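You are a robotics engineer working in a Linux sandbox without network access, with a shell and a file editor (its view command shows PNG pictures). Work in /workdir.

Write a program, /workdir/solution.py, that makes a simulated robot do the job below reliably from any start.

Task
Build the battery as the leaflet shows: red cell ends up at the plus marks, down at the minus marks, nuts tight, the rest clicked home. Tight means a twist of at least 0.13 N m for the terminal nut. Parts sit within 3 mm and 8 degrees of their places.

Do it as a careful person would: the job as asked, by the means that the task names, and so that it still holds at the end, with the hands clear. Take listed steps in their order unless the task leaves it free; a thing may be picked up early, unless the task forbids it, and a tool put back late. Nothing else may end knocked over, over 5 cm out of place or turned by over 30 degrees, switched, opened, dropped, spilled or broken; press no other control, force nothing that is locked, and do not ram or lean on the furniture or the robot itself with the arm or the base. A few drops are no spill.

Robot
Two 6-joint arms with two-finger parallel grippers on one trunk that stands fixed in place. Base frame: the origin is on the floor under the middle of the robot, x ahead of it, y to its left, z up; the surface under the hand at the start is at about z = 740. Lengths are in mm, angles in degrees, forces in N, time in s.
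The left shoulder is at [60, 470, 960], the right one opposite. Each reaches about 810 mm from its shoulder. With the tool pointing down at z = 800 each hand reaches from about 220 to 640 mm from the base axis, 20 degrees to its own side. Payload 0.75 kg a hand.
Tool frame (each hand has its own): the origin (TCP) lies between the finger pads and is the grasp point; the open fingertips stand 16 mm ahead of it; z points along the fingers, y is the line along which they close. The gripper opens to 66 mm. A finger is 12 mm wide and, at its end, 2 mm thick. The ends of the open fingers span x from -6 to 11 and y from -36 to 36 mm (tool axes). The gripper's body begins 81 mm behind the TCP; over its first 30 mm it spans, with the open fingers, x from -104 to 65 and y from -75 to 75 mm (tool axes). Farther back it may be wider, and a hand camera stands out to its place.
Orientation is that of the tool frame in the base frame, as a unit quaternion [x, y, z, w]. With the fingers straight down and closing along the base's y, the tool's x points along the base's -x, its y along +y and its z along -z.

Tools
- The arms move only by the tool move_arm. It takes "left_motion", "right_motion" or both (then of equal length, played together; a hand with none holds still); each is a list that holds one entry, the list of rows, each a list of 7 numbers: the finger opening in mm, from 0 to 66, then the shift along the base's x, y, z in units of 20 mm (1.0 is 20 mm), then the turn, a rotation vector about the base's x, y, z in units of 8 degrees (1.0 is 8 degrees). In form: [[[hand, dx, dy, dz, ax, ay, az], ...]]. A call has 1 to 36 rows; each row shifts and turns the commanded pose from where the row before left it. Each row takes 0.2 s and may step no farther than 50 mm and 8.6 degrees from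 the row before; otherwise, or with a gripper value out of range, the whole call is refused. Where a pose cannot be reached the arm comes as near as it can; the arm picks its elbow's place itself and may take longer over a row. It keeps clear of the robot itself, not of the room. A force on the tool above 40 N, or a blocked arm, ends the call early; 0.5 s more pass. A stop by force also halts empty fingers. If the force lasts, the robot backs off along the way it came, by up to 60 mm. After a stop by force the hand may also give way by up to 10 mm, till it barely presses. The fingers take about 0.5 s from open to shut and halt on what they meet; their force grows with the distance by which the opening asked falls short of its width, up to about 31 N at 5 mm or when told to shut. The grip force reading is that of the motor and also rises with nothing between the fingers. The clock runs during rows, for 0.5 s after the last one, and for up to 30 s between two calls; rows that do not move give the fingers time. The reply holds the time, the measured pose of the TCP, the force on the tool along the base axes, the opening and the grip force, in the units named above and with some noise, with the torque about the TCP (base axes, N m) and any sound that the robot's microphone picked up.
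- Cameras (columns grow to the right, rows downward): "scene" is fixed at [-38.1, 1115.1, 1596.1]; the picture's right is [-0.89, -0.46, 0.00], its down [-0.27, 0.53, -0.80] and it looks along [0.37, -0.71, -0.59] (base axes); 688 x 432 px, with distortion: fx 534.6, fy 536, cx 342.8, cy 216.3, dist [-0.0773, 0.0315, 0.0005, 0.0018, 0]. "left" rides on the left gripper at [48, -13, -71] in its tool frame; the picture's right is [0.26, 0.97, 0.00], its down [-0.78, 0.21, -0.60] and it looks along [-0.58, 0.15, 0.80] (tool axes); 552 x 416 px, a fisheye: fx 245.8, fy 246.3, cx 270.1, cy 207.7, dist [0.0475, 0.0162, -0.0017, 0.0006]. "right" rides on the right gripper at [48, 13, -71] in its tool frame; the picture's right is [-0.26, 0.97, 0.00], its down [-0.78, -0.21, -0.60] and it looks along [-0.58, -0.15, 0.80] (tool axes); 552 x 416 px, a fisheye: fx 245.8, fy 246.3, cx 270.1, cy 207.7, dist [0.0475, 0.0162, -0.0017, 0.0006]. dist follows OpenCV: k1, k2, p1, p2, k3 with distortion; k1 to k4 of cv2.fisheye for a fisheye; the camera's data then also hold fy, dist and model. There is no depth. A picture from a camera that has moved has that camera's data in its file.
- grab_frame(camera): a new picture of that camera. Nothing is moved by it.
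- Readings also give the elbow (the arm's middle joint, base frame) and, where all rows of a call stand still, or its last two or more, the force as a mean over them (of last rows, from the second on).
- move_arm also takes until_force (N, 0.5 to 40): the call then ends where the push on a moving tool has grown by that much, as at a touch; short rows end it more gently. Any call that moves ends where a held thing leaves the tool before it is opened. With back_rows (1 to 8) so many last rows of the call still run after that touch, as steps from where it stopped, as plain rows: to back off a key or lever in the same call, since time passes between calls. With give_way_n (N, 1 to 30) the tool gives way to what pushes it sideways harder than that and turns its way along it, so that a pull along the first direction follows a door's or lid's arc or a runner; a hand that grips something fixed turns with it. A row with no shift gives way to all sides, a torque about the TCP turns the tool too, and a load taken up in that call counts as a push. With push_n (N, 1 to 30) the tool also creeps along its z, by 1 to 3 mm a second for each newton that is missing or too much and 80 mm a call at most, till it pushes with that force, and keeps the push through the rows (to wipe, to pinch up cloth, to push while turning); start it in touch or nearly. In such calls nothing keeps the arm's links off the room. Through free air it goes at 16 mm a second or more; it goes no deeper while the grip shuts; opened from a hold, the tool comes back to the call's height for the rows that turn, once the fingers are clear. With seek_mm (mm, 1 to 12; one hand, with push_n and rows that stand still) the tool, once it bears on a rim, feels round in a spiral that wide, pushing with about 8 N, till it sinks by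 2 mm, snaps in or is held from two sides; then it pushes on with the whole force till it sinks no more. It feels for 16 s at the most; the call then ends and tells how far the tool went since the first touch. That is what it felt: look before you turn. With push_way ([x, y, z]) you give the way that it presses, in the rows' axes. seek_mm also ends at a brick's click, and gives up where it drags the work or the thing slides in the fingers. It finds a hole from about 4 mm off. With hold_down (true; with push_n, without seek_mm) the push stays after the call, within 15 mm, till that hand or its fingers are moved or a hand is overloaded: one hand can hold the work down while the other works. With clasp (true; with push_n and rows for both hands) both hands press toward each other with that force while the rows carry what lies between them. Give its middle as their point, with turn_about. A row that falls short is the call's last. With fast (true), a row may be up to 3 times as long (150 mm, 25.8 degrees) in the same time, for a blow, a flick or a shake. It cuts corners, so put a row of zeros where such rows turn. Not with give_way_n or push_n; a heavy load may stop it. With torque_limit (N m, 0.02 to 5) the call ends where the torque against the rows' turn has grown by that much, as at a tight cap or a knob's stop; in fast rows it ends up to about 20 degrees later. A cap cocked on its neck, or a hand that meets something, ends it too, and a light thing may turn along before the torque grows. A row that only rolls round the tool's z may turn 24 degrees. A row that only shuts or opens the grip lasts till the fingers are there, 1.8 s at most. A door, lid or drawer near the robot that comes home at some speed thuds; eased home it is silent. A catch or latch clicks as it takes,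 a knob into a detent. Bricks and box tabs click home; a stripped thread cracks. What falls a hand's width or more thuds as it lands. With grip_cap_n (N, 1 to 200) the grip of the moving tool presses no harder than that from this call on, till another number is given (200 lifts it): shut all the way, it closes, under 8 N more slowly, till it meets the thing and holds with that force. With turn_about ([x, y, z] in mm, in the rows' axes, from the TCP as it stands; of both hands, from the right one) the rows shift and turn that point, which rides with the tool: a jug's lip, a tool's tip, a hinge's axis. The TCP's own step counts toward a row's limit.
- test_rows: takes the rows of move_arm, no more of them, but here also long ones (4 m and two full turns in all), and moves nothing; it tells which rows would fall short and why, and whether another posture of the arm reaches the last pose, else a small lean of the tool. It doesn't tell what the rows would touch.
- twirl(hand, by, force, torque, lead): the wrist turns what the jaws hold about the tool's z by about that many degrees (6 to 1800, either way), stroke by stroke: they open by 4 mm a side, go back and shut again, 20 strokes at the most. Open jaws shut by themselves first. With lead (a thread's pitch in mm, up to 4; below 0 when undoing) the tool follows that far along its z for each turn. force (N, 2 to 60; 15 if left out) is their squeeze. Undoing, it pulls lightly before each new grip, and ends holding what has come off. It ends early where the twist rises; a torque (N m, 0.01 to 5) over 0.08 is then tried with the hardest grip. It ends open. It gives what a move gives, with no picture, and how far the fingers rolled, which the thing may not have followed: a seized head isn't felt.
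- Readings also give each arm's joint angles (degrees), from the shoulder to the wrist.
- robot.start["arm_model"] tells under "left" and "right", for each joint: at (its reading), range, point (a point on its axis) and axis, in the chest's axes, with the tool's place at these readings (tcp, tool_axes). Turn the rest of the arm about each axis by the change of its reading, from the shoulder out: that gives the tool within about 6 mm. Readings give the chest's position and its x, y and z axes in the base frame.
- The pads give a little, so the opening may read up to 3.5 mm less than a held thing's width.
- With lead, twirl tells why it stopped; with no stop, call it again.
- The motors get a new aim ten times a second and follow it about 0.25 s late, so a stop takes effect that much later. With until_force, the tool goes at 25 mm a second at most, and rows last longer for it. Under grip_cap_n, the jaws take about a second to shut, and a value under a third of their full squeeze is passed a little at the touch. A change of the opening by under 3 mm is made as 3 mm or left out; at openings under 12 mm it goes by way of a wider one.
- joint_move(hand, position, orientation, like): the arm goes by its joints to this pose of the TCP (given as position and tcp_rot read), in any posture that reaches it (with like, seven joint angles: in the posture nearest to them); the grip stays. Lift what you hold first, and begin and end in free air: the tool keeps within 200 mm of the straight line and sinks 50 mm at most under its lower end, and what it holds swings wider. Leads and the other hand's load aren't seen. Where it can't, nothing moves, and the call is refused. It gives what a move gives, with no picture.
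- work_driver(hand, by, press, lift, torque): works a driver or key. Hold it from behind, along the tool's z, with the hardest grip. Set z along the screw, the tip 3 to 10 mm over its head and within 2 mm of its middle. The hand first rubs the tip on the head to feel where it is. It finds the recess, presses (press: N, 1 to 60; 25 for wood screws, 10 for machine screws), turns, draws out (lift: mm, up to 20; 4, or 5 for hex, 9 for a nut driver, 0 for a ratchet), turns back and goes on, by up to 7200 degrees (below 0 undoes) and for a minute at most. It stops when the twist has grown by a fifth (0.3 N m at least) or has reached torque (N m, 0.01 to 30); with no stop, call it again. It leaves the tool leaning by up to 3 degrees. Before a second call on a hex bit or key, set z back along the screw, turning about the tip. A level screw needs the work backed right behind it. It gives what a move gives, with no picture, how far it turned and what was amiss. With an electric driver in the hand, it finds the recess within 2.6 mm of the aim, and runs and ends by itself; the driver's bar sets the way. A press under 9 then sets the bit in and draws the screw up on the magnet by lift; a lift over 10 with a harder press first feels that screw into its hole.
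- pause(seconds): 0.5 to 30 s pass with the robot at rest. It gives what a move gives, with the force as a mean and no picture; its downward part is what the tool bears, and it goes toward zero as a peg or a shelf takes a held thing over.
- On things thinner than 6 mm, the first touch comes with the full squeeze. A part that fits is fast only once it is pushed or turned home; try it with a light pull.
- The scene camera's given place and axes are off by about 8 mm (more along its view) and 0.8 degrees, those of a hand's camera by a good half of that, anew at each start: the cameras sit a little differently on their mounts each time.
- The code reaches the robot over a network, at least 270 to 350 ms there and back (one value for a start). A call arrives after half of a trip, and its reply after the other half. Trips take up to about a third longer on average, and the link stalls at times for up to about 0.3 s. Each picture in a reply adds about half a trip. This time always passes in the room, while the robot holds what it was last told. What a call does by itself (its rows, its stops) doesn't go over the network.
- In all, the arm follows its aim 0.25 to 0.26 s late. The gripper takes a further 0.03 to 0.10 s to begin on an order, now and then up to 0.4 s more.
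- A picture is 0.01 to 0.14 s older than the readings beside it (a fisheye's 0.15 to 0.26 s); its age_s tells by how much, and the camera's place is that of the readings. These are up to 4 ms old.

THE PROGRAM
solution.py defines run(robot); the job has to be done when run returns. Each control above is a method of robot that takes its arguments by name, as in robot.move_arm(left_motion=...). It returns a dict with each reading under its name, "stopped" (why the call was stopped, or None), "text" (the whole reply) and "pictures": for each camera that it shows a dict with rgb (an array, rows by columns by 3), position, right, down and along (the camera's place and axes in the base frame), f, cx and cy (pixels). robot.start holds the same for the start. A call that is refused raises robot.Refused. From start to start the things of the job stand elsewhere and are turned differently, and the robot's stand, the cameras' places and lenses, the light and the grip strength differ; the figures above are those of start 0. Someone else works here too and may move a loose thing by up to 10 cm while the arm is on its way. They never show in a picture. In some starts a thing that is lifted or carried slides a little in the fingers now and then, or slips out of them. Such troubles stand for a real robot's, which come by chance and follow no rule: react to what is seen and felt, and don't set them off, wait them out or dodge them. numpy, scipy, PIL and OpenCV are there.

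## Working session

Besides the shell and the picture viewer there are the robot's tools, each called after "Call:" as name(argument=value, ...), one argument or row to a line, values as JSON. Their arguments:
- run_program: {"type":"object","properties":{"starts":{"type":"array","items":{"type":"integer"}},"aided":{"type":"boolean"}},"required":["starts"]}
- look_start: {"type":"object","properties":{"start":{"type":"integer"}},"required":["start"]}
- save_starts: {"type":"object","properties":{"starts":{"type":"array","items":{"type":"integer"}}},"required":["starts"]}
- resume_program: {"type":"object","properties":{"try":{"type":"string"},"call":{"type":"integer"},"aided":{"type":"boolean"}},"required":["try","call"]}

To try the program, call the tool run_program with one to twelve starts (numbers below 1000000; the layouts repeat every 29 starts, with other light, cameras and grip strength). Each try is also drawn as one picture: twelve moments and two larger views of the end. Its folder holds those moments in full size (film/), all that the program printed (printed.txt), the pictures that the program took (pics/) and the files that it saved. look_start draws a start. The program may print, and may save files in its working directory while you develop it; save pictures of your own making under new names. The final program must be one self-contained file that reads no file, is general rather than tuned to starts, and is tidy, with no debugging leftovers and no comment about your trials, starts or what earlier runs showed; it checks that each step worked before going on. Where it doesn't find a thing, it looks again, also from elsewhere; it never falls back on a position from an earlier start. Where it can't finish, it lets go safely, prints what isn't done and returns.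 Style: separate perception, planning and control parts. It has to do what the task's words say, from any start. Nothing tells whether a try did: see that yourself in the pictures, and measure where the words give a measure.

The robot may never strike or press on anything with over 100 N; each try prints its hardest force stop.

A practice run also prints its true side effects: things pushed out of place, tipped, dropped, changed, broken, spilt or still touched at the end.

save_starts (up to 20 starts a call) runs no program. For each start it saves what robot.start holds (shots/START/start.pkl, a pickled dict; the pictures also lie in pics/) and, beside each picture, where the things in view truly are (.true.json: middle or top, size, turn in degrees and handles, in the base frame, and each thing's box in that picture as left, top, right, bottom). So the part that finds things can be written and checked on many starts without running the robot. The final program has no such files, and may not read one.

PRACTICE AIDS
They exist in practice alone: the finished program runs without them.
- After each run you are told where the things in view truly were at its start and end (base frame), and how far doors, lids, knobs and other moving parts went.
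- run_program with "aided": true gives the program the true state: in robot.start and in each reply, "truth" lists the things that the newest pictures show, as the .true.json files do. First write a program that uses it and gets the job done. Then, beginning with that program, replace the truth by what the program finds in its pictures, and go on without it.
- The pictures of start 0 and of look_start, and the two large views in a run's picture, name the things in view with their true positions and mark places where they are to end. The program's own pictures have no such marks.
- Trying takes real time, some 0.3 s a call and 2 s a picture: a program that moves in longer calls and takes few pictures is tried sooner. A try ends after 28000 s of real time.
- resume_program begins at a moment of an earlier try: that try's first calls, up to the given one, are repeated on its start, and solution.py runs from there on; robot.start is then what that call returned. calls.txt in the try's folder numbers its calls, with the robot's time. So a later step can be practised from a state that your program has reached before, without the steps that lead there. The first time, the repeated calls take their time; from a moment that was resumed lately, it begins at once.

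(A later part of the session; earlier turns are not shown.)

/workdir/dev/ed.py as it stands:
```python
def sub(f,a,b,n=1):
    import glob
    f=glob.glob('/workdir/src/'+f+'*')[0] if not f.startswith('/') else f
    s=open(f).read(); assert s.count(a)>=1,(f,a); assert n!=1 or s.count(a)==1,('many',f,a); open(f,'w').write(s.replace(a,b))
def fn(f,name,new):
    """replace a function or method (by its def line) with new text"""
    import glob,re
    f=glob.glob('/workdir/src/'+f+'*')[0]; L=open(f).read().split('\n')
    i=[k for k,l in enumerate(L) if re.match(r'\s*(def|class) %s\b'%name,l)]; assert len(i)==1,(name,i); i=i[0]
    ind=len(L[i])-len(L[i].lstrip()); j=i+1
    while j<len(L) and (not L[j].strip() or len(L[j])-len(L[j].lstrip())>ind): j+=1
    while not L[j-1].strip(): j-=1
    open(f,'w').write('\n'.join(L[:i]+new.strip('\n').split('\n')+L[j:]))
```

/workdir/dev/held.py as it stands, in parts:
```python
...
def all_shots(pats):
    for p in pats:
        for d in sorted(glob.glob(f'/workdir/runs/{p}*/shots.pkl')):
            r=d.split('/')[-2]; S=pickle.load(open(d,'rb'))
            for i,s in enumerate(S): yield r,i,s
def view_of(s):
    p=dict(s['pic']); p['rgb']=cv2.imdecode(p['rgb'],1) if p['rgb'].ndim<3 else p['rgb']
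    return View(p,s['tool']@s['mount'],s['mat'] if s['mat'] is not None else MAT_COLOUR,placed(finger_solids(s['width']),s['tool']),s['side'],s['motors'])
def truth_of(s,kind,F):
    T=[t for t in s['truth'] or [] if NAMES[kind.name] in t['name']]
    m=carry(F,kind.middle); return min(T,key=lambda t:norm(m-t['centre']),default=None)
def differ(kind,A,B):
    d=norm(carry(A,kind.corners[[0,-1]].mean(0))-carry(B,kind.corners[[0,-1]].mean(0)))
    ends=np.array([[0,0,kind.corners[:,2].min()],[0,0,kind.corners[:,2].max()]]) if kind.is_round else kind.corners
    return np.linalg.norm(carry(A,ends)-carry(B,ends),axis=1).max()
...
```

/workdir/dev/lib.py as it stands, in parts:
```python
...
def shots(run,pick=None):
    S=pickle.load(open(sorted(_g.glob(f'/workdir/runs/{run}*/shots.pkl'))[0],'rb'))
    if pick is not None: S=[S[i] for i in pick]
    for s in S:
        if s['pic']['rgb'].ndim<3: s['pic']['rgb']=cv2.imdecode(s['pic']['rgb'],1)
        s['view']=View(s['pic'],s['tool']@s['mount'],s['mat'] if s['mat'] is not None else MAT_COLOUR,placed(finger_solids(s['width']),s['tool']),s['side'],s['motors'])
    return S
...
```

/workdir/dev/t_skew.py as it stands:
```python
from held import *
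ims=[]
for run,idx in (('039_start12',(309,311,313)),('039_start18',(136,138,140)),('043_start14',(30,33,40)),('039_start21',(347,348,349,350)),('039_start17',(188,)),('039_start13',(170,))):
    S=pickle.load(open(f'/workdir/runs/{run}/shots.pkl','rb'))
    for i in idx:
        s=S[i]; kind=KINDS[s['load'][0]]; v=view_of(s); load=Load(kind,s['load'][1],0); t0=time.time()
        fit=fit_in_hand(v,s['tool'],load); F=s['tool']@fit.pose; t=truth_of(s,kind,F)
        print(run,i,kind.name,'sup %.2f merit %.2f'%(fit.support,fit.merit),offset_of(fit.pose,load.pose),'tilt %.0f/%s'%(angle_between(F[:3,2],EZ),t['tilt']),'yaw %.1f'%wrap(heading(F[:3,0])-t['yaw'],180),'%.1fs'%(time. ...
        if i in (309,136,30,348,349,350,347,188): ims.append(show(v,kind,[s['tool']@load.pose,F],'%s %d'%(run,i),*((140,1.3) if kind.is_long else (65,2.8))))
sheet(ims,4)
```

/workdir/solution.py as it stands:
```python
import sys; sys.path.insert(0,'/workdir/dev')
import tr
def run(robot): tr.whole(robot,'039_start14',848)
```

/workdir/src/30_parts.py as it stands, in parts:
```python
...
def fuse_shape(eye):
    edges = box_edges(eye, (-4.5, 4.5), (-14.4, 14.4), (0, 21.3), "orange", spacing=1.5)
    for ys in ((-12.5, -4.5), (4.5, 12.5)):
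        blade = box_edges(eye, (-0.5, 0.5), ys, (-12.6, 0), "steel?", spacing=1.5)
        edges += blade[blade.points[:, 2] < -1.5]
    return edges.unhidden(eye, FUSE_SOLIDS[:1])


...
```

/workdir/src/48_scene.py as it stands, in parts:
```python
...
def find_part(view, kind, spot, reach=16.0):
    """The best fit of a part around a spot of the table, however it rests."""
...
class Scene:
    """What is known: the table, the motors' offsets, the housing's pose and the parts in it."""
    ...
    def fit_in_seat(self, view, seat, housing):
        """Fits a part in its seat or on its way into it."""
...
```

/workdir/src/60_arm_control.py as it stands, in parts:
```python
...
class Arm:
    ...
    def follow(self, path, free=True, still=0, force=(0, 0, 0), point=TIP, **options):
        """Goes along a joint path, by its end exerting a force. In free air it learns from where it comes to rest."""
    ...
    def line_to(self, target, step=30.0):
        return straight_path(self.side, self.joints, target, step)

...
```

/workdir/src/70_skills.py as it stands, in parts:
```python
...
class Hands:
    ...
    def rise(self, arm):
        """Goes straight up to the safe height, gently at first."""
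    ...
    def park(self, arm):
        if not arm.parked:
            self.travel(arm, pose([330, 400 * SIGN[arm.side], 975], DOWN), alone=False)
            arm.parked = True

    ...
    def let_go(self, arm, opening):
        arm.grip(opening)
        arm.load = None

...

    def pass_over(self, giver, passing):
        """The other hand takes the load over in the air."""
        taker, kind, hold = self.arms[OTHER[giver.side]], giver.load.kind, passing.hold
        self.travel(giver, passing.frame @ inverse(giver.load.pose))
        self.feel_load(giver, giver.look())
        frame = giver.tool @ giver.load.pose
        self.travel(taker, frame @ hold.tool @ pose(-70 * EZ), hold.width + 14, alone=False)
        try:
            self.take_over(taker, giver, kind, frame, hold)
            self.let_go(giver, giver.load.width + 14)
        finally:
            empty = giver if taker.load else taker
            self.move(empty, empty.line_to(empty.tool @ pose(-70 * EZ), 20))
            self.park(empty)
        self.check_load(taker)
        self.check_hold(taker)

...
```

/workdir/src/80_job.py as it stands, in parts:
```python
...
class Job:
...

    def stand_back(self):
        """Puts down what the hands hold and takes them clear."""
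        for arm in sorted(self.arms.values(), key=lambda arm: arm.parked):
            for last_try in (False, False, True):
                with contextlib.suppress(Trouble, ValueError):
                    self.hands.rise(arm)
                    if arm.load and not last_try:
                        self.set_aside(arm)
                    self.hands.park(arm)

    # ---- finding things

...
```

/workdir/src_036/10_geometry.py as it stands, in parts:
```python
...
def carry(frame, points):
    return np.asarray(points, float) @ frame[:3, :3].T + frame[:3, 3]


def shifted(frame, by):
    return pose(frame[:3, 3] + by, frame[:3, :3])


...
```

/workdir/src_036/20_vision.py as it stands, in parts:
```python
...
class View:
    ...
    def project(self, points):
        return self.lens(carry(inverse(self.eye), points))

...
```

View /workdir/tmp/a.png

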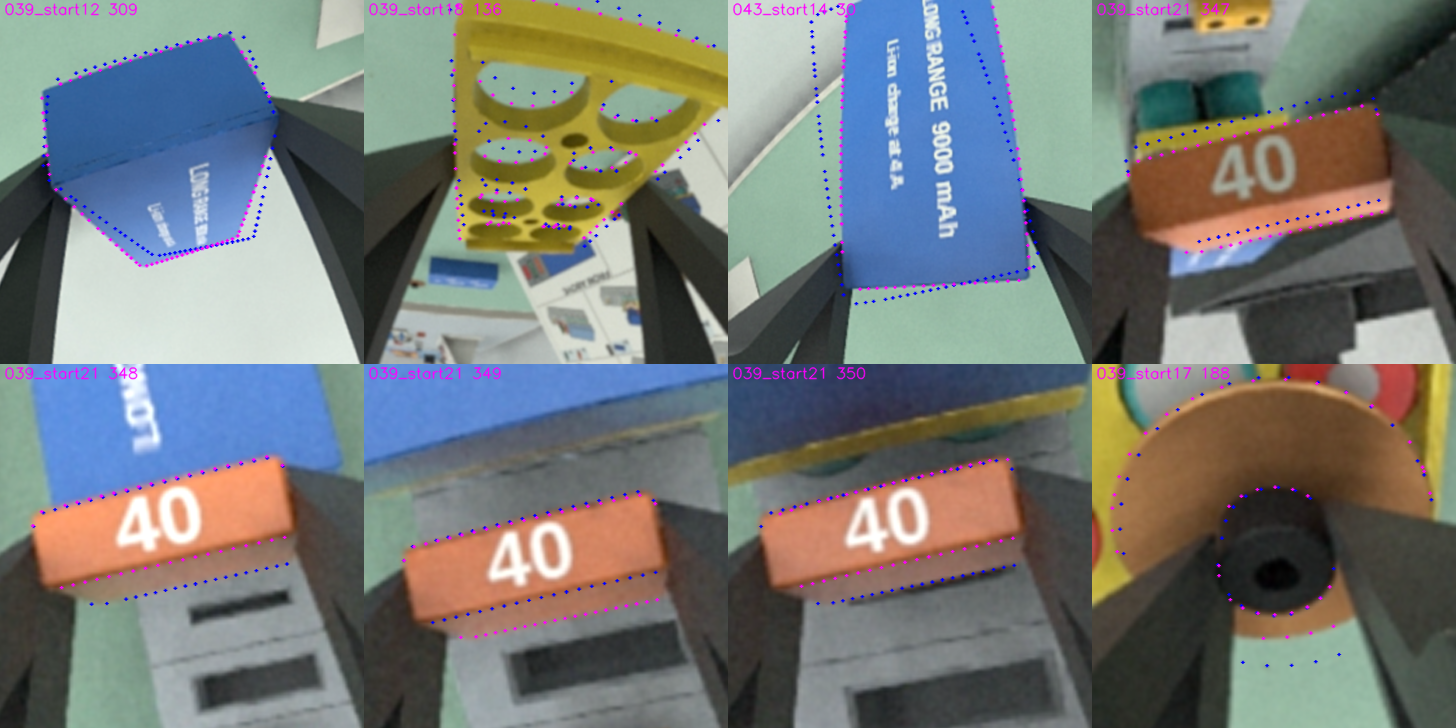

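```bash
cd /workdir/dev; sed -n 1,135p ../src/20_vision.py; python - <<'EOF'
from held import *
S=pickle.load(open(f'/workdir/runs/039_start21/shots.pkl','rb'))
for i in (348,350):
    s=S[i]; v=view_of(s); F=s['tool']@s['load'][1]
    for x in (-4.5,4.5):
        P=carry(F,[(x,0,z) for z in (0,4,8,12,16,20)]); uv=np.round(v.project(P)).astype(int)
        print(i,x,[(np.round([c[r,cc] for c in v.hsv],2).tolist()) for cc,r in uv])
EOF
```

```text
# ======================================================================================
# PERCEPTION 1: pictures, colours and edge fitting
# ======================================================================================

MAT_COLOUR = np.array([140.0, 180.0, 155.0], np.float32)
SWELL = 0.3

# hue from, hue to, least and most saturation, least and most brightness; the mat sets the white point
COLOURS = {
    "red": (-22, 12, 0.42, 1.1, 0.22, 9),
    "orange": (13, 36, 0.42, 1.1, 0.22, 9),
    "amber": (28, 52, 0.50, 1.1, 0.25, 9),
    "yellow": (38, 74, 0.42, 1.1, 0.20, 9),
    "green": (112, 154, 0.38, 1.1, 0.14, 9),
    "teal": (160, 196, 0.40, 1.1, 0.14, 9),
    "blue": (203, 245, 0.42, 1.1, 0.18, 9),
    "slate": (168, 290, 0.03, 0.30, 0.33, 0.85),
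    "mat": (118, 162, 0.13, 0.36, 0.30, 9),
    "white": (-999, 999, -1, 0.17, 0.66, 9),
    "steel": (-999, 999, -1, 0.11, 0.42, 9),
    "dark": (-999, 999, -1, 1.1, -1, 0.30),
}


def ramp(x, edge, width):
    return np.clip((x - edge) / width + 0.5, 0, 1)


def hsv_of(rgb):
    flat = np.ascontiguousarray(rgb, np.float32).reshape(-1, 1, 3) / 255.0
    hsv = cv2.cvtColor(flat, cv2.COLOR_RGB2HSV).reshape(rgb.shape)
    return np.where(hsv[..., 0] > 300, hsv[..., 0] - 360, hsv[..., 0]), hsv[..., 1], hsv[..., 2]


def likeness(hsv, colour):
    """How much (0 to 1) each pixel looks like the named colour."""
    hue, sat, val = hsv
    h0, h1, s0, s1, v0, v1 = COLOURS[colour]
    return (ramp(hue, h0, 8) * ramp(-hue, -h1, 8) * ramp(sat, s0, 0.14) * ramp(-sat, -s1, 0.1)
            * ramp(val, v0, 0.1) * ramp(-val, -v1, 0.16))


def shade(rgb, kind):
    """A value for each pixel that falls by 1 or more across a clear edge of this kind."""
    if kind in ("hole", "bright"):
        return np.log(rgb.sum(-1) + 20) * (-1.4 if kind == "hole" else 4.0)
    if kind == "warm":
        return 14 * (rgb[..., 0] - rgb[..., 1]) / (rgb.sum(-1) + 90)
    return -5 * hsv_of(rgb)[1] if kind == "pale" else likeness(hsv_of(rgb), kind)


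def mat_colour(rgb):
    """The colour that the green mat has in a raw picture; None if little of it shows."""
    pixels = rgb[::4, ::4].reshape(-1, 3).astype(np.float32) + 1
    logs = np.log(pixels)
    a, b = logs[:, 1] - logs[:, 0], logs[:, 1] - logs[:, 2]
    green = (a + b > 0.17) & (a > 0) & (a < 0.6) & (b > -0.1) & (b < 0.35) & (pixels[:, 1] > 60)
    counts, a_edges, b_edges = np.histogram2d(a[green], b[green], 40, ((0, 0.8), (-0.3, 0.5)))
    i, j = np.unravel_index(cv2.GaussianBlur(counts, (0, 0), 1.2).argmax(), counts.shape)
    mat = green & (np.abs(a - a_edges[i] - 0.01) < 0.06) & (np.abs(b - b_edges[j] - 0.01) < 0.06)
    return np.median(pixels[mat], 0) if mat.mean() > 0.08 else None


class View:
    """A colour-balanced picture, its lens, the camera's pose and the bodies that block its sight."""

    def __init__(self, picture, eye, mat, blinds=(), side=None, motors=None):
        self.eye, self.blinds, self.layers = eye, list(blinds), {}
        self.side, self.motors = side, motors
        self.rgb = cv2.GaussianBlur(picture["rgb"].astype(np.float32) * (MAT_COLOUR / mat), (0, 0), 0.6)
        self.focal = np.array([picture["f"], picture.get("fy", picture["f"])])
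        self.centre = np.array([picture["cx"], picture["cy"]])
        self.dist = np.asarray(picture["dist"], float)
        self.fisheye = picture["model"] == "fisheye"
        self.size = np.array(self.rgb.shape[1::-1])

    def hsv(self):
        return hsv_of(self.rgb)

    def without_picture(self):
        bare = copy.copy(self)
        bare.rgb, bare.hsv, bare.layers = None, None, None
        return bare

    def layer(self, kind):
        """A blurred map that is high on the inner side of edges of this kind."""
        if kind not in self.layers:
            raw = self.rgb / 100 if kind == "any" else shade(self.rgb, kind) * (1 if kind in COLOURS else 0.6)
            self.layers[kind] = cv2.GaussianBlur(raw.astype(np.float32), (0, 0), 1.2)
        return self.layers[kind]

    def lens(self, p):
        """Pixels of points given in the camera's frame."""
        k = self.dist
        if self.fisheye:
            radial = np.maximum(np.hypot(p[..., 0], p[..., 1]), 1e-9)
            angle = np.arctan2(radial, p[..., 2])
            a2 = np.minimum(angle * angle, 3.0)
            xy = p[..., :2] * (angle * (1 + a2 * (k[0] + a2 * (k[1] + a2 * (k[2] + a2 * k[3])))) / radial)[..., None]
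        else:
            x, y = p[..., 0] / p[..., 2], p[..., 1] / p[..., 2]
            r2 = x * x + y * y
            swell = 1 + r2 * (k[0] + r2 * (k[1] + r2 * k[4]))
            xy = np.stack([x * swell + 2 * k[2] * x * y + k[3] * (r2 + 2 * x * x),
                           y * swell + k[2] * (r2 + 2 * y * y) + 2 * k[3] * x * y], -1)
        return xy * self.focal + self.centre

    def project(self, points):
        return self.lens(carry(inverse(self.eye), points))

    def rays(self, pixels):
        """Unit directions, in the outer frame, of n x 2 pixels."""
        flat = ((np.asarray(pixels, float) - self.centre) / self.focal).reshape(-1, 1, 2)
        undo = cv2.fisheye.undistortPoints if self.fisheye else cv2.undistortPoints
        xy = undo(flat, np.eye(3), self.dist).reshape(-1, 2)
        return unit(np.column_stack([xy, np.ones(len(xy))])) @ self.eye[:3, :3].T

    def on_level(self, pixels, z):
        """Where the rays of these pixels meet the level plane at height z."""
        rays = self.rays(pixels)
        return self.eye[:3, 3] + rays * ((z - self.eye[2, 3]) / np.minimum(rays[:, 2:], -1e-3))

    def inside(self, pixels, border=4):
        within = ((pixels > border) & (pixels < self.size - 1 - border)).all(-1)
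        if self.fisheye:
            within &= np.linalg.norm(pixels - self.size / 2, axis=-1) < 0.505 * self.size[0] - border
        return within

    def sees(self, points, others=(), margin=1.0):
        """Which points lie in the picture with nothing in front of them."""
        seen = self.inside(self.project(points))
        for solid in self.blinds + list(others):
            seen &= ~solid.hides(self.eye[:3, 3], points, margin)
        return seen
348 -4.5 [[17.3700008392334, 0.17000000178813934, 0.5400000214576721], [18.290000915527344, 0.3400000035762787, 0.5799999833106995], [14.760000228881836, 0.38999998569488525, 0.5699999928474426], [16.889999389648438, 0.4000000059604645, 0.5600000023841858], [16.920000076293945, 0.4099999964237213, 0.5699999928474426], [16.950000762939453, 0.4699999988079071, 0.5699999928474426]]
348 4.5 [[17.40999984741211, 0.6100000143051147, 0.9100000262260437], [18.440000534057617, 0.5799999833106995, 0.8999999761581421], [19.34000015258789, 0.5099999904632568, 0.8799999952316284], [25.110000610351562, 0.12999999523162842, 1.1100000143051147], [17.65999984741211, 0.4300000071525574, 0.9800000190734863], [15.329999923706055, 0.5899999737739563, 0.8999999761581421]]
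350 -4.5 [[15.029999732971191, 0.3199999928474426, 0.33000001311302185], [15.649999618530273, 0.3400000035762787, 0.49000000953674316], [16.950000762939453, 0.3799999952316284, 0.49000000953674316], [12.40999984741211, 0.3400000035762787, 0.49000000953674316], [14.829999923706055, 0.3700000047683716, 0.47999998927116394], [15.40999984741211, 0.4000000059604645, 0.49000000953674316]]
350 4.5 [[17.25, 0.5600000023841858, 0.7599999904632568], [14.859999656677246, 0.5199999809265137, 0.7599999904632568], [17.1200008392334, 0.28999999165534973, 0.7900000214576721], [15.970000267028809, 0.09000000357627869, 0.9700000286102295], [15.5600004196167, 0.4099999964237213, 0.8100000023841858], [17.190000534057617, 0.6399999856948853, 0.7400000095367432]]
```

```bash
cd /workdir/dev; sed -n 135,394p ../src/20_vision.py
```

```text
        return seen

    def sample(self, pixels, image=None):
        image = self.rgb if image is None else image
        flat = pixels.reshape(-1, 2).astype(np.float32)
        rows = np.concatenate([flat, np.zeros((512 - len(flat) % 512, 2), np.float32)]).reshape(-1, 512, 2)
        values = cv2.remap(image, rows, None, cv2.INTER_LINEAR, borderMode=cv2.BORDER_REPLICATE)
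        return values.reshape(-1, *image.shape[2:])[:len(flat)].reshape(*pixels.shape[:-1], *image.shape[2:])


class Edges:
    """Points on a body's edges: place, direction along and across (outward), and the kind of contrast.

    A kind is the colour on the inner side; "hole" is darker inside, "bright" lighter, "pale" greyer,
    "warm" redder. A kind with a question mark is only preferred: a shiny face mirrors what is near it.
    """

    def __init__(self, points=None, along=None, across=None, kind="any"):
        self.points = np.zeros((0, 3)) if points is None else np.asarray(points, float)
        self.along = np.broadcast_to(np.zeros(3) if along is None else along, self.points.shape)
        self.across = np.broadcast_to(np.zeros(3) if across is None else across, self.points.shape)
        self.kinds = np.broadcast_to(np.asarray(kind, "U8"), len(self.points))

    def __len__(self):
        return len(self.points)

    def __getitem__(self, keep):
        return Edges(self.points[keep], self.along[keep], self.across[keep], self.kinds[keep])

    def __add__(self, other):
        return Edges(*(np.concatenate([getattr(self, name), getattr(other, name)])
                       for name in ("points", "along", "across", "kinds")))

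    def moved(self, frame):
        rot = frame[:3, :3].T
        return Edges(carry(frame, self.points), self.along @ rot, self.across @ rot, self.kinds)

    def unhidden(self, eye, solids, margin=-0.4):
        keep = np.ones(len(self), bool)
        for solid in solids:
            keep &= ~solid.hides(eye, self.points, margin)
        return self[keep]

    def in_picture(self, view):
        """Pixels and outward pixel normals of edges given in the view's outer frame."""
        pixels = view.project(self.points)
        along = unit(view.project(self.points + 0.1 * self.along) - pixels)
        normals = along[:, ::-1] * [1, -1]
        outward = ((view.project(self.points + 0.1 * self.across) - pixels) * normals).sum(1)
        return pixels, normals * np.where(outward < 0, -1, 1)[:, None]


def line_edges(a, b, across, kind, spacing=2.0):
    a, b = np.asarray(a, float), np.asarray(b, float)
    count = max(2, int(norm(b - a) / spacing))
    shares = (np.arange(count) + 1.0) / (count + 1)
    return Edges(a + shares[:, None] * (b - a), unit(b - a), unit(across), kind)


def ring_edges(centre, radius, kind, count=24, inward=False):
    angles = (np.arange(count) + 0.5) * 2 * np.pi / count
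    out = np.column_stack([np.cos(angles), np.sin(angles), np.zeros(count)])
    return Edges(centre + radius * out, np.cross(EZ, out), -out if inward else out, kind)


def frame_edges(xs, ys, z, kind, spacing=2.0):
    """The four sides of a level rectangle."""
    edges = Edges()
    for end, sign in ((0, -1), (1, 1)):
        edges += line_edges([xs[end], ys[0], z], [xs[end], ys[1], z], sign * EX, kind, spacing)
        edges += line_edges([xs[0], ys[end], z], [xs[1], ys[end], z], sign * EY, kind, spacing)
    return edges


def rod_sides(eye, x, y, radius, zs, kind, spacing=2.0):
    """The two straight outlines of an upright cylinder, as seen from eye."""
    to_eye = np.array([eye[0] - x, eye[1] - y, 0.0])
    edges = Edges()
    if norm(to_eye) > radius * 1.3:
        for sign in (-1, 1):
            out = bearing(heading(to_eye) + sign * math.degrees(math.acos(radius / norm(to_eye))))
            foot = np.array([x, y, 0.0]) + radius * out
            edges += line_edges(foot + zs[0] * EZ, foot + zs[1] * EZ, out, kind, spacing)
    return edges


def rod_rim(eye, centre, radius, up, kind, count=24, near_kind=None):
    """The rim of an upright cylinder's end (up: 1 top, -1 bottom) where it is outline, else as near_kind."""
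    ring = ring_edges(np.asarray(centre, float), radius, kind, count)
    facing = (unit(eye - ring.points) * ring.across).sum(1)
    if (eye[2] - centre[2]) * up > 0:
        edges = ring[facing < 0.03]
        if near_kind:
            edges += ring_edges(np.asarray(centre, float), radius, near_kind, count)[facing > 0.12]
        return edges
    return Edges(ring.points, ring.along, ring.across + up * EZ, kind)[facing > 0.03]


def rod_edges(eye, radius, zs, kind, count=24, near_kind=None):
    """The whole outline of a cylinder round the z axis."""
    return (rod_sides(eye, 0, 0, radius, zs, kind) + rod_rim(eye, zs[0] * EZ, radius, -1, kind, count, near_kind)
            + rod_rim(eye, zs[1] * EZ, radius, 1, kind, count, near_kind))


def bore_edges(eye, x, y, radius, zs, kind, count=18):
    """The outline of what shows through a round hole."""
    edges = Edges()
    for z, other in (zs, zs[::-1]):
        ring = ring_edges(np.array([x, y, z]), radius, kind, count, inward=True)
        through = ring.points + (eye - ring.points) * (other - z) / (eye[2] - z + 1e-6)
        edges += ring[np.hypot(through[:, 0] - x, through[:, 1] - y) < radius + 0.1]
    return edges


def box_edges(eye, xs, ys, zs, kind, crease=None, spacing=2.0):
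    """The outline of a box as seen from eye; with crease, also the edges between two visible faces."""
    limits = np.array([xs, ys, zs], float)
    faces = {(axis, end): (eye[axis] - limits[axis, end]) * (2 * end - 1) for axis in range(3) for end in (0, 1)}
    edges = Edges()
    for first, second in itertools.combinations(faces, 2):
        shown = int(faces[first] > 0) + int(faces[second] > 0)
        if first[0] == second[0] or not shown or (shown == 2 and not crease):
            continue
        if shown == 2 and min(faces[first], faces[second]) < 0.15 * norm(eye - limits.mean(1)):
            continue
        ends, across = limits.T.copy(), np.zeros(3)
        for axis, end in (first, second):
            ends[:, axis], across[axis] = limits[axis, end], 2 * end - 1
        if shown == 2:
            across[second[0]] = 0
        edges += line_edges(*ends, across, kind if shown == 1 else crease, spacing)
    return edges


def contrast(inner, outer, kinds):
    """How well (0 to 1) the colours on the two sides of each edge suit its kind."""
    suits = np.ones(inner.shape[:-1], np.float32)
    for kind in np.unique(kinds[kinds != "any"]):
        rows, name = kinds == kind, kind.rstrip("?")
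        suits[rows] = np.clip(shade(inner[rows], name) - shade(outer[rows], name), 0 if name == kind else 0.5, 1)
    return suits


def search_edges(view, pixels, normals, kinds, reach, lenience):
    """Along each normal, the offset in pixels of the best suited edge, and how sure it is (0 to 1)."""
    offsets = np.arange(-2 * reach - 4, 2 * reach + 4.5) / 2
    line = pixels[:, None] + offsets[None, :, None] * normals[:, None]
    sideways = (normals[:, ::-1] * [1, -1])[:, None]
    profile = sum(view.sample(line + step * sideways) for step in (-1.2, 0, 1.2)) / 3
    slope = np.linalg.norm(profile[:, 5:-3] - profile[:, 3:-5], axis=-1)
    offsets = offsets[4:-4]
    sure = np.maximum(contrast(profile[:, :-8], profile[:, 8:], kinds), lenience) * slope / (slope + 8)
    peak = np.zeros_like(sure, bool)
    peak[:, 1:-1] = (slope[:, 1:-1] >= slope[:, :-2]) & (slope[:, 1:-1] > slope[:, 2:])
    merit = sure * peak * np.sqrt(slope) * np.exp(-0.5 * (offsets / (0.8 * reach + 0.5))**2)
    best = np.clip(merit.argmax(1), 1, len(offsets) - 2)
    rows = np.arange(len(best))
    before, at, after = (slope[rows, best + k] for k in (-1, 0, 1))
    fine = np.clip(0.5 * (before - after) / np.minimum(before - 2 * at + after, -1e-6), -0.5, 0.5)
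    return offsets[best] + 0.5 * fine, (sure * peak)[rows, best]


class Fit:
    """A fitted pose, its covariance in its own frame, and how sure each of the expected edges is there."""

    def __init__(self, frame, covariance, sure=(0.0,)):
        self.pose, self.covariance, self.found = frame, covariance, int(np.count_nonzero(sure))
        self.expected, self.support = len(sure), self.found / len(sure)
        self.merit = 0.5 * (self.support + float(np.mean(sure))) + 0.0015 * min(self.found, 80)

    def good(self, support=0.55, found=12):
        return self.support >= support and self.found >= found


def best_fit(fits):
    return max(fits, key=lambda fit: fit.merit)


def visible_edges(view, shape, frame, others=()):
    """The edges of a shape at this pose that the view should show, in the shape's own frame.

    Edges that run away from the eye are thinned out as much as they look shortened.
    """
    eye = carry(inverse(frame), view.eye[:3, 3])
    edges = shape(eye)
    lengths = np.linalg.norm(np.cross(edges.along, unit(edges.points - eye)), axis=1)
    edges = edges[np.diff(np.round(np.cumsum(lengths)), prepend=0) > 0]
    return edges[view.sees(carry(frame, edges.points), others)] if len(edges) else edges


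def scan(view, shape, frames, shifts, others=()):
    """Tries each pose at each shift; returns the best score and pose."""
    best = (-1.0, frames[0])
    for frame in frames:
        edges = visible_edges(view, shape, frame, others)
        if len(edges) < 6:
            continue
        edges = edges[np.linspace(0, len(edges) - 1, min(len(edges), 90)).astype(int)].moved(frame)
        normals = edges.in_picture(view)[1]
        pixels = view.project(edges.points[None] + shifts[:, None])
        score = np.zeros(len(shifts))
        for kind in np.unique(edges.kinds):
            rows, layer = edges.kinds == kind, view.layer(kind.rstrip("?"))
            step = (view.sample(pixels[:, rows] - 2.2 * normals[rows], layer)
                    - view.sample(pixels[:, rows] + 2.2 * normals[rows], layer))
            step = np.minimum(np.linalg.norm(step, axis=-1), 0.4) if kind == "any" else np.clip(step, -0.4, 0.8)
            score += step.sum(1) / (len(edges) + 20)
        if score.max() > best[0]:
            best = (float(score.max()), shifted(frame, shifts[score.argmax()]))
    return best


def grid(step, *reaches):
    """Shifts on a regular grid; each reach is a vector out to the grid's border."""
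    spans = [np.linspace(-1, 1, 2 * int(math.ceil(norm(reach) / step)) + 1) for reach in reaches]
    return np.array(list(itertools.product(*spans))) @ np.array(reaches, float)


def fit_pose(sights, start, spread, expect=None, reaches=(5, 3, 2), others=(), lenience=0.0):
    """Moves a body from start until its edges lie on those of the pictures.

    sights lists (view, shape) pairs. spread holds the six deviations, or the covariance, of the
    pose that is expected (start, unless given), in the body's own frame. Blur makes light things
    look a little larger or smaller; that swell is fitted along with the pose. With lenience, edges
    of the wrong colours count a little as well.
    """
    expect = start if expect is None else expect
    spread = np.asarray(spread, float)
    prior = np.eye(7) / SWELL**2
    prior[:6, :6] = np.linalg.inv(spread if spread.ndim == 2 else np.diag(spread**2))
    frame, swell = start, 0.0
    for reach in reaches:
        marks = []
        for view, shape in sights:
            edges = visible_edges(view, shape, frame, others)
            if len(edges):
                pixels, normals = edges.moved(frame).in_picture(view)
                offset, sure = search_edges(view, pixels, normals, edges.kinds, reach, lenience)
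                marks.append((view, edges, pixels + offset[:, None] * normals, normals, sure * (sure > 0.2)))
        if not marks:
            return Fit(frame, np.linalg.inv(prior)[:6, :6])
        sure = np.concatenate([mark[4] for mark in marks])
        kinds = np.concatenate([mark[1].kinds for mark in marks])
        swells = np.where(np.isin(kinds, ("hole", "dark", "dark?")), -1.0, kinds != "any")

        def misses(trial):
            return swell * swells + np.concatenate([((view.project(carry(trial, edges.points)) - at) * normals).sum(1)
                                                    for view, edges, at, normals, _ in marks])

        miss = misses(frame)
        slopes = np.column_stack([(misses(frame @ nudge(0.05 * axis)) - miss) / 0.05 for axis in np.eye(6)] + [swells])
        for scale in (0.6, 0.4, 0.3, 0.25):
            weights = sure / (1 + (miss / (scale * reach))**2)**2 / 0.7**2
            normal = slopes.T @ (weights[:, None] * slopes) + prior
            step = -np.linalg.solve(normal, slopes.T @ (weights * miss) + prior @ np.r_[offset_of(frame, expect), swell])
            frame, swell = frame @ nudge(step[:6]), swell + step[6]
            miss = misses(frame)
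    return Fit(frame, np.linalg.inv(normal)[:6, :6], sure * (np.abs(miss) < 1.2))
```

```bash
cd /workdir/dev; python held.py 036,039,043 fuse; cat > e1.py <<'EOF'
from ed import *
sub('20','''    "amber":''','''    "peach": (4, 34, 0.25, 1.1, 0.25, 9),
    "amber":''')
sub('30','(0, 21.3), "orange", spacing=1.5)','(0, 21.3), "peach", spacing=1.5)')
EOF
python e1.py;  python held.py 036,039,043 fuse; python t_skew.py | grep fuse; cat > t_fuse2.py <<'EOF'
from held import *
out=[]
for r,i,s in all_shots(['036','039','043']):
    for f in s.get('fits',[]):
        if f[1]=='fuse' and f[0] in ('look','seated'):
            v=view_of(s); t=truth_of(s,FUSE,f[2])
            if f[0]=='look': fit=find_part(v,FUSE,carry(f[2],FUSE.middle))
            else:
                sc=Scene(); sc.fitted=[SEATS[k] for k in s['fitted']]; fit=sc.fit_in_seat(v,FUSE_SEAT,s['H'])
            out.append('%s %s %.2f>%.2f d%.1f'%(r[-2:],f[0][0],f[3],fit.support,differ(FUSE,fit.pose,f[2])))
print(' | '.join(out))
EOF
python t_fuse2.py
```

```text
fuse     n=177 sup min 0.48 p10 0.82 med 0.95 | tilt err>3: 6 | disturbed: ok 0.82, wrong-with-sup>.7 0.08, med 0.4
    weak 043:14/64=0.48 036:1/228=0.51 036:1/235=0.64 039:17/266=0.64 | tilt 039:21/348=16 039:21/350=16 039:21/351=15 039:21/352=17 039:21/357=15 039:21/358=14
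fuse     n=177 sup min 0.77 p10 0.85 med 0.95 | tilt err>3: 0 | disturbed: ok 0.88, wrong-with-sup>.7 0.04, med 0.4
    weak  | tilt 
039_start21 347 fuse sup 1.00 merit 0.98 [-1.58 -0.13  0.11 -0.37 -0.6  -0.41] tilt 89/90 yaw 88.5 0.1s
039_start21 348 fuse sup 1.00 merit 0.94 [ 0.11  0.01  0.09 -0.05 -0.12 -0.17] tilt 0/1 yaw -0.1 0.0s
039_start21 349 fuse sup 0.90 merit 0.82 [-5.82  0.02  1.81  0.15 15.94 -0.27] tilt 15/17 yaw -0.4 0.1s
039_start21 350 fuse sup 0.93 merit 0.86 [-0.01 -0.05  0.09  0.05  0.12  0.32] tilt 1/1 yaw 0.1 0.1s
t0 l 0.93>0.93 d0.2 | t0 l 0.93>0.93 d0.1 | t0 l 1.00>1.00 d0.3 | t0 l 0.99>1.00 d1.0 | t0 l 1.00>1.00 d0.4 | t0 l 1.00>1.00 d0.3 | t0 l 1.00>1.00 d0.2 | t0 l 1.00>1.00 d0.1 | t0 l 1.00>1.00 d0.2 | t0 l 1.00>1.00 d0.1 | t0 l 1.00>1.00 d0.1 | t0 l 0.97>0.98 d0.5 | t0 l 1.00>1.00 d0.1 | t0 l 0.97>0.99 d0.2 | t0 l 0.99>0.99 d0.1 | t0 l 0.99>0.98 d0.3 | t0 l 0.98>1.00 d1.0 | t0 l 0.99>0.99 d0.1 | t0 l 1.00>1.00 d0.2 | t0 l 0.94>1.00 d1.5 | t0 l 0.99>0.99 d0.1 | t0 l 1.00>1.00 d0.1 | t0 l 1.00>1.00 d0.2 | t0 l 1.00>1.00 d0.6 | t0 l 0.99>0.99 d0.1 | t0 l 0.99>1.00 d0.4 | t0 l 1.00>1.00 d0.3 | t0 l 1.00>1.00 d0.2 | t0 l 0.99>0.99 d0.1 | t0 l 1.00>1.00 d0.1 | t0 l 0.99>0.98 d0.7 | t0 l 1.00>1.00 d0.8 | t0 l 0.98>1.00 d3.5 | t0 l 1.00>0.98 d1.2 | t0 l 1.00>1.00 d0.2 | t1 l 0.89>0.88 d0.2 | t1 s 0.74>0.85 d1.6 | 10 l 0.97>0.99 d0.2 | 10 l 0.94>0.94 d0.1 | 10 l 0.00>0.00 d22.6 | 10 l 0.00>0.00 d22.6 | 10 l 0.12>0.19 d58.4 | 10 l 0.18>0.29 d59.3 | 10 l 0.94>0.94 d0.2 | 10 l 0.94>0.95 d0.1 | 10 l 0.94>0.95 d0.2 | 10 l 1.00>0.97 d2.5 | 10 s 0.82>0.89 d2.4 | t3 l 0.87>0.86 d0.1 | t3 l 0.93>0.93 d0.1 | t3 s 0.83>0.91 d0.4 | t4 l 1.00>1.00 d1.1 | t4 l 0.97>0.96 d0.6 | t4 s 0.94>0.92 d2.2 | t5 l 1.00>1.00 d0.2 | t5 s 0.78>0.95 d0.9 | t8 l 0.99>0.99 d0.0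 | 12 l 0.12>0.15 d45.7 | 12 l 1.00>1.00 d0.1 | 12 l 0.00>0.00 d22.6 | 12 l 0.22>0.26 d34.4 | 12 l 0.73>0.75 d0.3 | 12 l 0.97>0.98 d0.0 | 12 l 0.94>0.95 d0.1 | 12 l 1.00>1.00 d0.2 | 12 l 0.96>1.00 d0.2 | 12 l 0.96>0.95 d0.3 | 13 l 0.87>0.84 d0.1 | 13 l 0.00>0.00 d22.6 | 13 l 0.00>0.00 d22.6 | 13 l 0.88>0.86 d0.2 | 13 l 0.88>0.84 d0.2 | 13 l 0.86>0.85 d0.1 | 13 l 0.87>0.86 d0.4 | 13 l 0.87>0.87 d0.3 | 13 l 0.87>0.86 d0.2 | 15 l 0.95>0.96 d0.1 | 15 l 0.95>0.97 d0.4 | 15 l 0.42>0.44 d23.7 | 15 l 0.00>0.00 d22.6 | 15 l 0.00>0.00 d22.6 | 15 l 1.00>0.98 d0.3 | 15 l 0.16>0.33 d50.9 | 15 l 0.99>0.98 d0.0 | 15 l 1.00>0.99 d0.1 | 15 l 0.99>0.98 d0.1 | 15 l 0.10>0.36 d48.8 | 15 l 0.99>0.94 d0.3 | 15 l 0.98>0.97 d0.1 | 16 l 0.97>0.98 d0.1 | 16 l 0.87>0.90 d0.3 | 16 l 0.35>0.26 d26.2 | 16 l 0.00>0.00 d22.6 | 16 l 0.00>0.01 d23.3 | 16 l 0.98>0.98 d0.1 | 16 l 0.99>0.99 d0.1 | 16 l 1.00>0.99 d0.1 | 16 l 0.99>0.99 d0.2 | 16 l 0.99>0.99 d0.1 | 16 l 0.99>0.99 d0.2 | 17 l 0.00>0.00 d22.6 | 17 l 0.99>0.99 d0.2 | 17 l 0.94>0.94 d0.2 | 17 s 0.76>0.95 d0.3 | 18 l 0.93>0.93 d0.1 | 18 l 0.95>0.95 d0.1 | 18 l 0.12>0.10 d0.3 | 18 l 0.00>0.00 d22.6 | 18 l 1.00>0.99 d0.2 | 18 l 0.95>0.95 d0.1 | 18 l 1.00>1.00 d0.1 | 18 l 0.96>0.95 d0.1 | 18 l 0.96>0.96 d0.1 | 18 l 0.98>0.99 d0.2 | 19 l 0.93>0.95 d0.2 | 19 l 0.98>0.97 d0.0 | 19 s 0.91>0.95 d0.9 | 21 l 0.94>0.94 d0.1 | 21 l 0.98>0.99 d0.2 | 21 l 1.00>1.00 d0.2 | 21 l 0.23>0.26 d45.2 | 21 l 1.00>1.00 d0.3 | 21 l 0.91>0.92 d0.1 | 21 l 0.99>0.92 d0.9 | 21 l 0.89>0.85 d0.3 | 21 s 0.89>0.87 d0.6 | 22 l 1.00>1.00 d0.1 | 22 s 0.86>0.85 d1.6 | 23 l 0.00>0.00 d22.6 | 14 l 1.00>1.00 d0.1 | 14 s 0.74>0.85 d1.3
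```

```bash
cd /workdir; cat src/55_layout.py; cat src/00_head.py src/40_calibration.py
```

```text
# ======================================================================================
# PLANNING 2: where to build, and where to put a part down
# ======================================================================================

PLAN_STEP = 5.0
PLAN_ORIGIN = np.array([150.0, -600.0])
PLAN_SIZE = (100, 241)
MOVE_COST = 2.0
ROOM_TO_TAKE = {FUSE: 58, CAP: 28}

Site = collections.namedtuple("Site", "cost frame in_way")


class FloorPlan:
    """A map of the table with the distance from each place to what is not known to be free."""

    def __init__(self, room, ignore=(), avoid=()):
        cells = np.indices(PLAN_SIZE).reshape(2, -1).T * PLAN_STEP + PLAN_ORIGIN
        points = np.column_stack([cells, np.full(len(cells), TABLE + 3)])
        free = room.table.free(points) | (distance_to(room.own, points) < 12)
        for at, radius in ignore:
            free |= np.linalg.norm(cells - at[:2], axis=1) < radius
        free &= (distance_to(room.solids + list(avoid), points) > 0) & (cells[:, 0] > TABLE_X[0])
        free = cv2.morphologyEx(free.reshape(PLAN_SIZE).astype(np.uint8), cv2.MORPH_CLOSE, np.ones((2, 2), np.uint8))
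        self.cells = cells
        self.distances = cv2.distanceTransform(np.pad(free, 1), cv2.DIST_L2, 5)[1:-1, 1:-1] * PLAN_STEP

    def clearance(self, points):
        index = np.clip(np.round((points[..., :2] - PLAN_ORIGIN) / PLAN_STEP).astype(int), 0, np.array(PLAN_SIZE) - 1)
        return self.distances[index[..., 0], index[..., 1]]


def footprint(frame, margin):
    return Solid.box((-91 - margin, 91 + margin), (-27.5 - margin, 27.5 + margin), (-5, TALLEST)).moved(frame)


def reach_cost(frame, sides):
    """How hard the seats are to reach with the housing at a pose; sides tells which arm brings each kind."""
    leaning = FUSE_SEAT.pose @ tips_at(12 * EZ, turn(EY * 45) @ DOWN)
    cost = min(min(1.5 * strain(side, shifted(frame @ leaning, -12 * EX)) + 2 * (side != sides.get(FUSE, side))
                   for side in SIDES), 30)
    for seat in SEATS:
        at = carry(frame, seat.pose[:3, 3])
        distances = {side: norm((at - SHOULDER[side])[:2]) for side in SIDES}
        distance = max(distances.values()) if seat.kind not in sides else distances[sides[seat.kind]]
        cost += 0.01 * max(distance - 500, 0) + 0.06 * max(distance - 555, 0)
        cost += 0.2 * max(TRUNK_FRONT + 62 - at[0], 0) + 0.008 * max(TRUNK_FRONT + 120 - at[0], 0)
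    return cost


def building_sites(plan, loose, sides):
    """For each heading the best pose of the housing, with the loose parts that lie in the way; the best first."""
    best = []
    for yaw in range(-180, 180, 10):
        outline, sites = outline_of(HOUSING, flat_pose((0, 0, 0), yaw)), []
        for x, y in itertools.product(range(270, 400, 10), range(-80, 81, 10)):
            clearance = plan.clearance(outline + [x, y]).min()
            if clearance < 10:
                continue
            frame = flat_pose((x, y, TABLE), yaw)
            gaps = [np.linalg.norm(outline + [x, y] - at[:2], axis=1).min() - ROOM_TO_TAKE.get(kind, 0.7 * kind.radius)
                    for kind, at in loose]
            in_way = [part for part, room in zip(loose, gaps) if room < 25]
            cost = (reach_cost(frame, sides) + 0.06 * max(35 - clearance, 0) + 3 * len(in_way)
                    + 0.03 * sum(50 - room for room in gaps if 25 <= room < 50))
            sites.append(Site(cost, frame, in_way))
        best += [cheapest(sites)] if sites else []
    return sorted(best, key=lambda site: site.cost)


def best_site(side, hold, sites, room):
    """The site that is best reached with this hold on the housing; from a poor one it is moved again."""
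    options = []
    for site in sites:
        loss = min(site.cost - sites[0].cost, 3 * MOVE_COST + 3 * len(site.in_way))
        options.append(site._replace(cost=loss + best_stance(side, hold, [site.frame], room, (11,)).cost))
    return cheapest(options)


def resting(kind, hold):
    """How a part with this hold on it is best set on the table: flat if the hand can lean so far, else aslant."""
    options = []
    for (rest, cost), twin in itertools.product(kind.rests, kind.twins):
        fingers = (rest @ twin @ hold.tool)[:3, 2]
        for slant in range(0, 181, 3):
            frame = pose(rot=turn(unit(np.cross(fingers, -EZ)) * slant)) @ rest @ twin
            lowest = min(kind.bottom(frame), carry(frame @ hold.tool, hand_points(round(hold.width + 10)))[:, 2].min())
            frame = shifted(frame, -np.array([*carry(frame, kind.middle)[:2], lowest]))
            tool = frame @ hold.tool
            if tool[2, 2] < -0.68 and carry(tool, BODY_CORNERS)[:, 2].min() > 7.5:
                options.append((cost + 1.5 * slant + tool[2, 2] + 60 * max(abs(tool[2, 1]) - 0.1, 0), frame))
                break
    return min(options, key=lambda option: option[0])[1]


def plan_put_down(side, kind, hold, room, plan, used, next_holds=()):
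    """A stance for setting a held part on a free spot, not one of the used, where one of next_holds can take it."""
    def next_pick(frame, exact):
        if not next_holds:
            return 0
        frames = twins_at(kind, frame)[::1 + 2 * kind.is_round]
        if exact:
            own = Room(room.table, room.solids, placed(kind.solids, frame))
            return min([end.cost + best_stance(end.side, end.hold, frames, own, (14,)).cost for end in next_holds] + [40])
        tools = [(end, twin @ end.hold.tool) for end in next_holds for twin in frames]
        return min([end.cost + strain(end.side, tool) for end, tool in tools if from_above(tool)] + [40])

    sides = [side] + [end.side for end in next_holds[:1]]
    distances = np.max([np.linalg.norm(plan.cells - SHOULDER[who][:2], axis=1) for who in sides], 0)
    spare = plan.distances.ravel() - kind.radius
    costs = (0.01 * np.abs(distances - 420) + 0.03 * np.maximum(distances - 560, 0) + 0.1 * np.maximum(35 - spare, 0)
             + 0.1 * np.maximum(300 - plan.cells[:, 0], 0) + np.where(spare < 5, math.inf, 0))
    for spot in used:
        costs += 8 * (np.linalg.norm(plan.cells - spot[:2], axis=1) < 40)
    rest, chances, best = resting(kind, hold), [], NO_STANCE
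    while len(chances) < 24 * 18 and costs.min() < math.inf:
        spot = plan.cells[costs.argmin()]
        for frame in (flat_pose([*spot, TABLE], yaw) @ rest for yaw in range(0, 360, 20)):
            chances.append((costs.min() + strain(side, frame @ hold.tool) + next_pick(frame, False), costs.min(), frame))
        costs[np.linalg.norm(plan.cells - spot, axis=1) < 45] = math.inf
    for least, cost, frame in sorted(chances, key=lambda chance: chance[0])[:120]:
        if least < best.cost:
            stance = best_stance(side, hold, [frame], room, (10,))
            best = cheapest([best, stance._replace(cost=stance.cost + cost + next_pick(frame, True))])
    return best


"""Builds the long-range battery of the leaflet with two arms, guided by the hand cameras."""

import collections
import contextlib
import copy
import functools
import itertools
import math
import re

import cv2
import numpy as np
from scipy.spatial import ConvexHull
from scipy.spatial.transform import Rotation

# ======================================================================================
# PERCEPTION 4: the motors' offsets, found from sightings of the housing
# ======================================================================================

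OFFSET_SPREAD = np.array([0.7, 0.7, 0.7, 2.5, 2.5, 2.5])
MODEL_SPREAD = np.array([0.8, 0.8, 0.8, 0.4, 0.4, 0.3])


class Calibration:
    """Kalman filter for both arms' joint offsets and for the housing's x, y and heading on the table."""

    def __init__(self):
        self.state = np.zeros(15)
        self.covariance = np.diag(np.r_[OFFSET_SPREAD, OFFSET_SPREAD, 0, 0, 0]**2)

    @staticmethod
    def part(side):
        return slice(0, 6) if side == "left" else slice(6, 12)

    def offsets(self, side):
        return self.state[self.part(side)].copy()

    def doubt(self, side):
        """Rough variances of the hand's place and turn."""
        variances = self.covariance.diagonal()[self.part(side)]
        return np.array([60 * variances[1:3].sum(), variances[3:5].mean()])

    @property
    def housing(self):
        return flat_pose([*self.state[12:14], TABLE], self.state[14])

    def put_housing(self, frame, spread=100.0):
        self.state[12:] = [*frame[:2, 3], heading(frame[:3, 0])]
        self.covariance[12:], self.covariance[:, 12:] = 0, 0
        self.loosen(spread)

    def loosen(self, spread):
        self.covariance[12:, 12:] += np.eye(3) * spread**2

    def update(self, side, motors, seen, covariance):
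        """Takes in the housing's pose in the tool frame, seen at these motor readings."""
        def miss(state):
            frame = inverse(flat_pose([*state[12:14], TABLE], state[14]))
            frame = frame @ forward(side, motors + state[self.part(side)]) @ seen
            return np.r_[frame[:3, 3], turn_vector(frame[:3, :3])]

        noise, state = 3 * covariance + np.diag(MODEL_SPREAD**2), self.state
        for _ in range(3):
            now = miss(state)
            slopes = np.column_stack([(miss(state + 0.01 * axis) - now) / 0.01 for axis in np.eye(15)])
            gain = self.covariance @ slopes.T @ np.linalg.inv(slopes @ self.covariance @ slopes.T + noise)
            state = self.state - gain @ (now + slopes @ (self.state - state))
        self.state, self.covariance = state, self.covariance - gain @ slopes @ self.covariance
```

```bash
cd /workdir/dev; cat > e1.py <<'EOF'
from ed import *
fn('80','stand_back','''
    def stand_back(self):
        """Puts down what the hands hold and takes them clear."""
        for arm in sorted(self.arms.values(), key=lambda arm: arm.parked):
            for put_away in (self.set_aside, self.set_aside, self.hands.put_down_anywhere):
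                with contextlib.suppress(Trouble, ValueError):
                    self.hands.rise(arm)
                    if arm.load:
                        put_away(arm)
                    self.hands.park(arm)
''')
sub('70','''    def pass_over(self''','''    def put_down_anywhere(self, arm):
        """Lowers the load from the parking place until it touches something, and lets go."""
        self.park(arm)
        height = carry(arm.tool, arm.outline)[:, 2].min() - TABLE
        arm.follow(arm.line_to(shifted(arm.tool, -height * EZ), 10), False, until_force=20)
        self.let_go(arm, OPEN)
        self.rise(arm)

    def pass_over(self''')
EOF
python e1.py; python -c "import tr"; cd ..; printf "import sys; sys.path.insert(0,'/workdir/dev')\nimport tr\ndef run(robot): tr.whole(robot)\n" > solution.py
```

```text
(no output)
```

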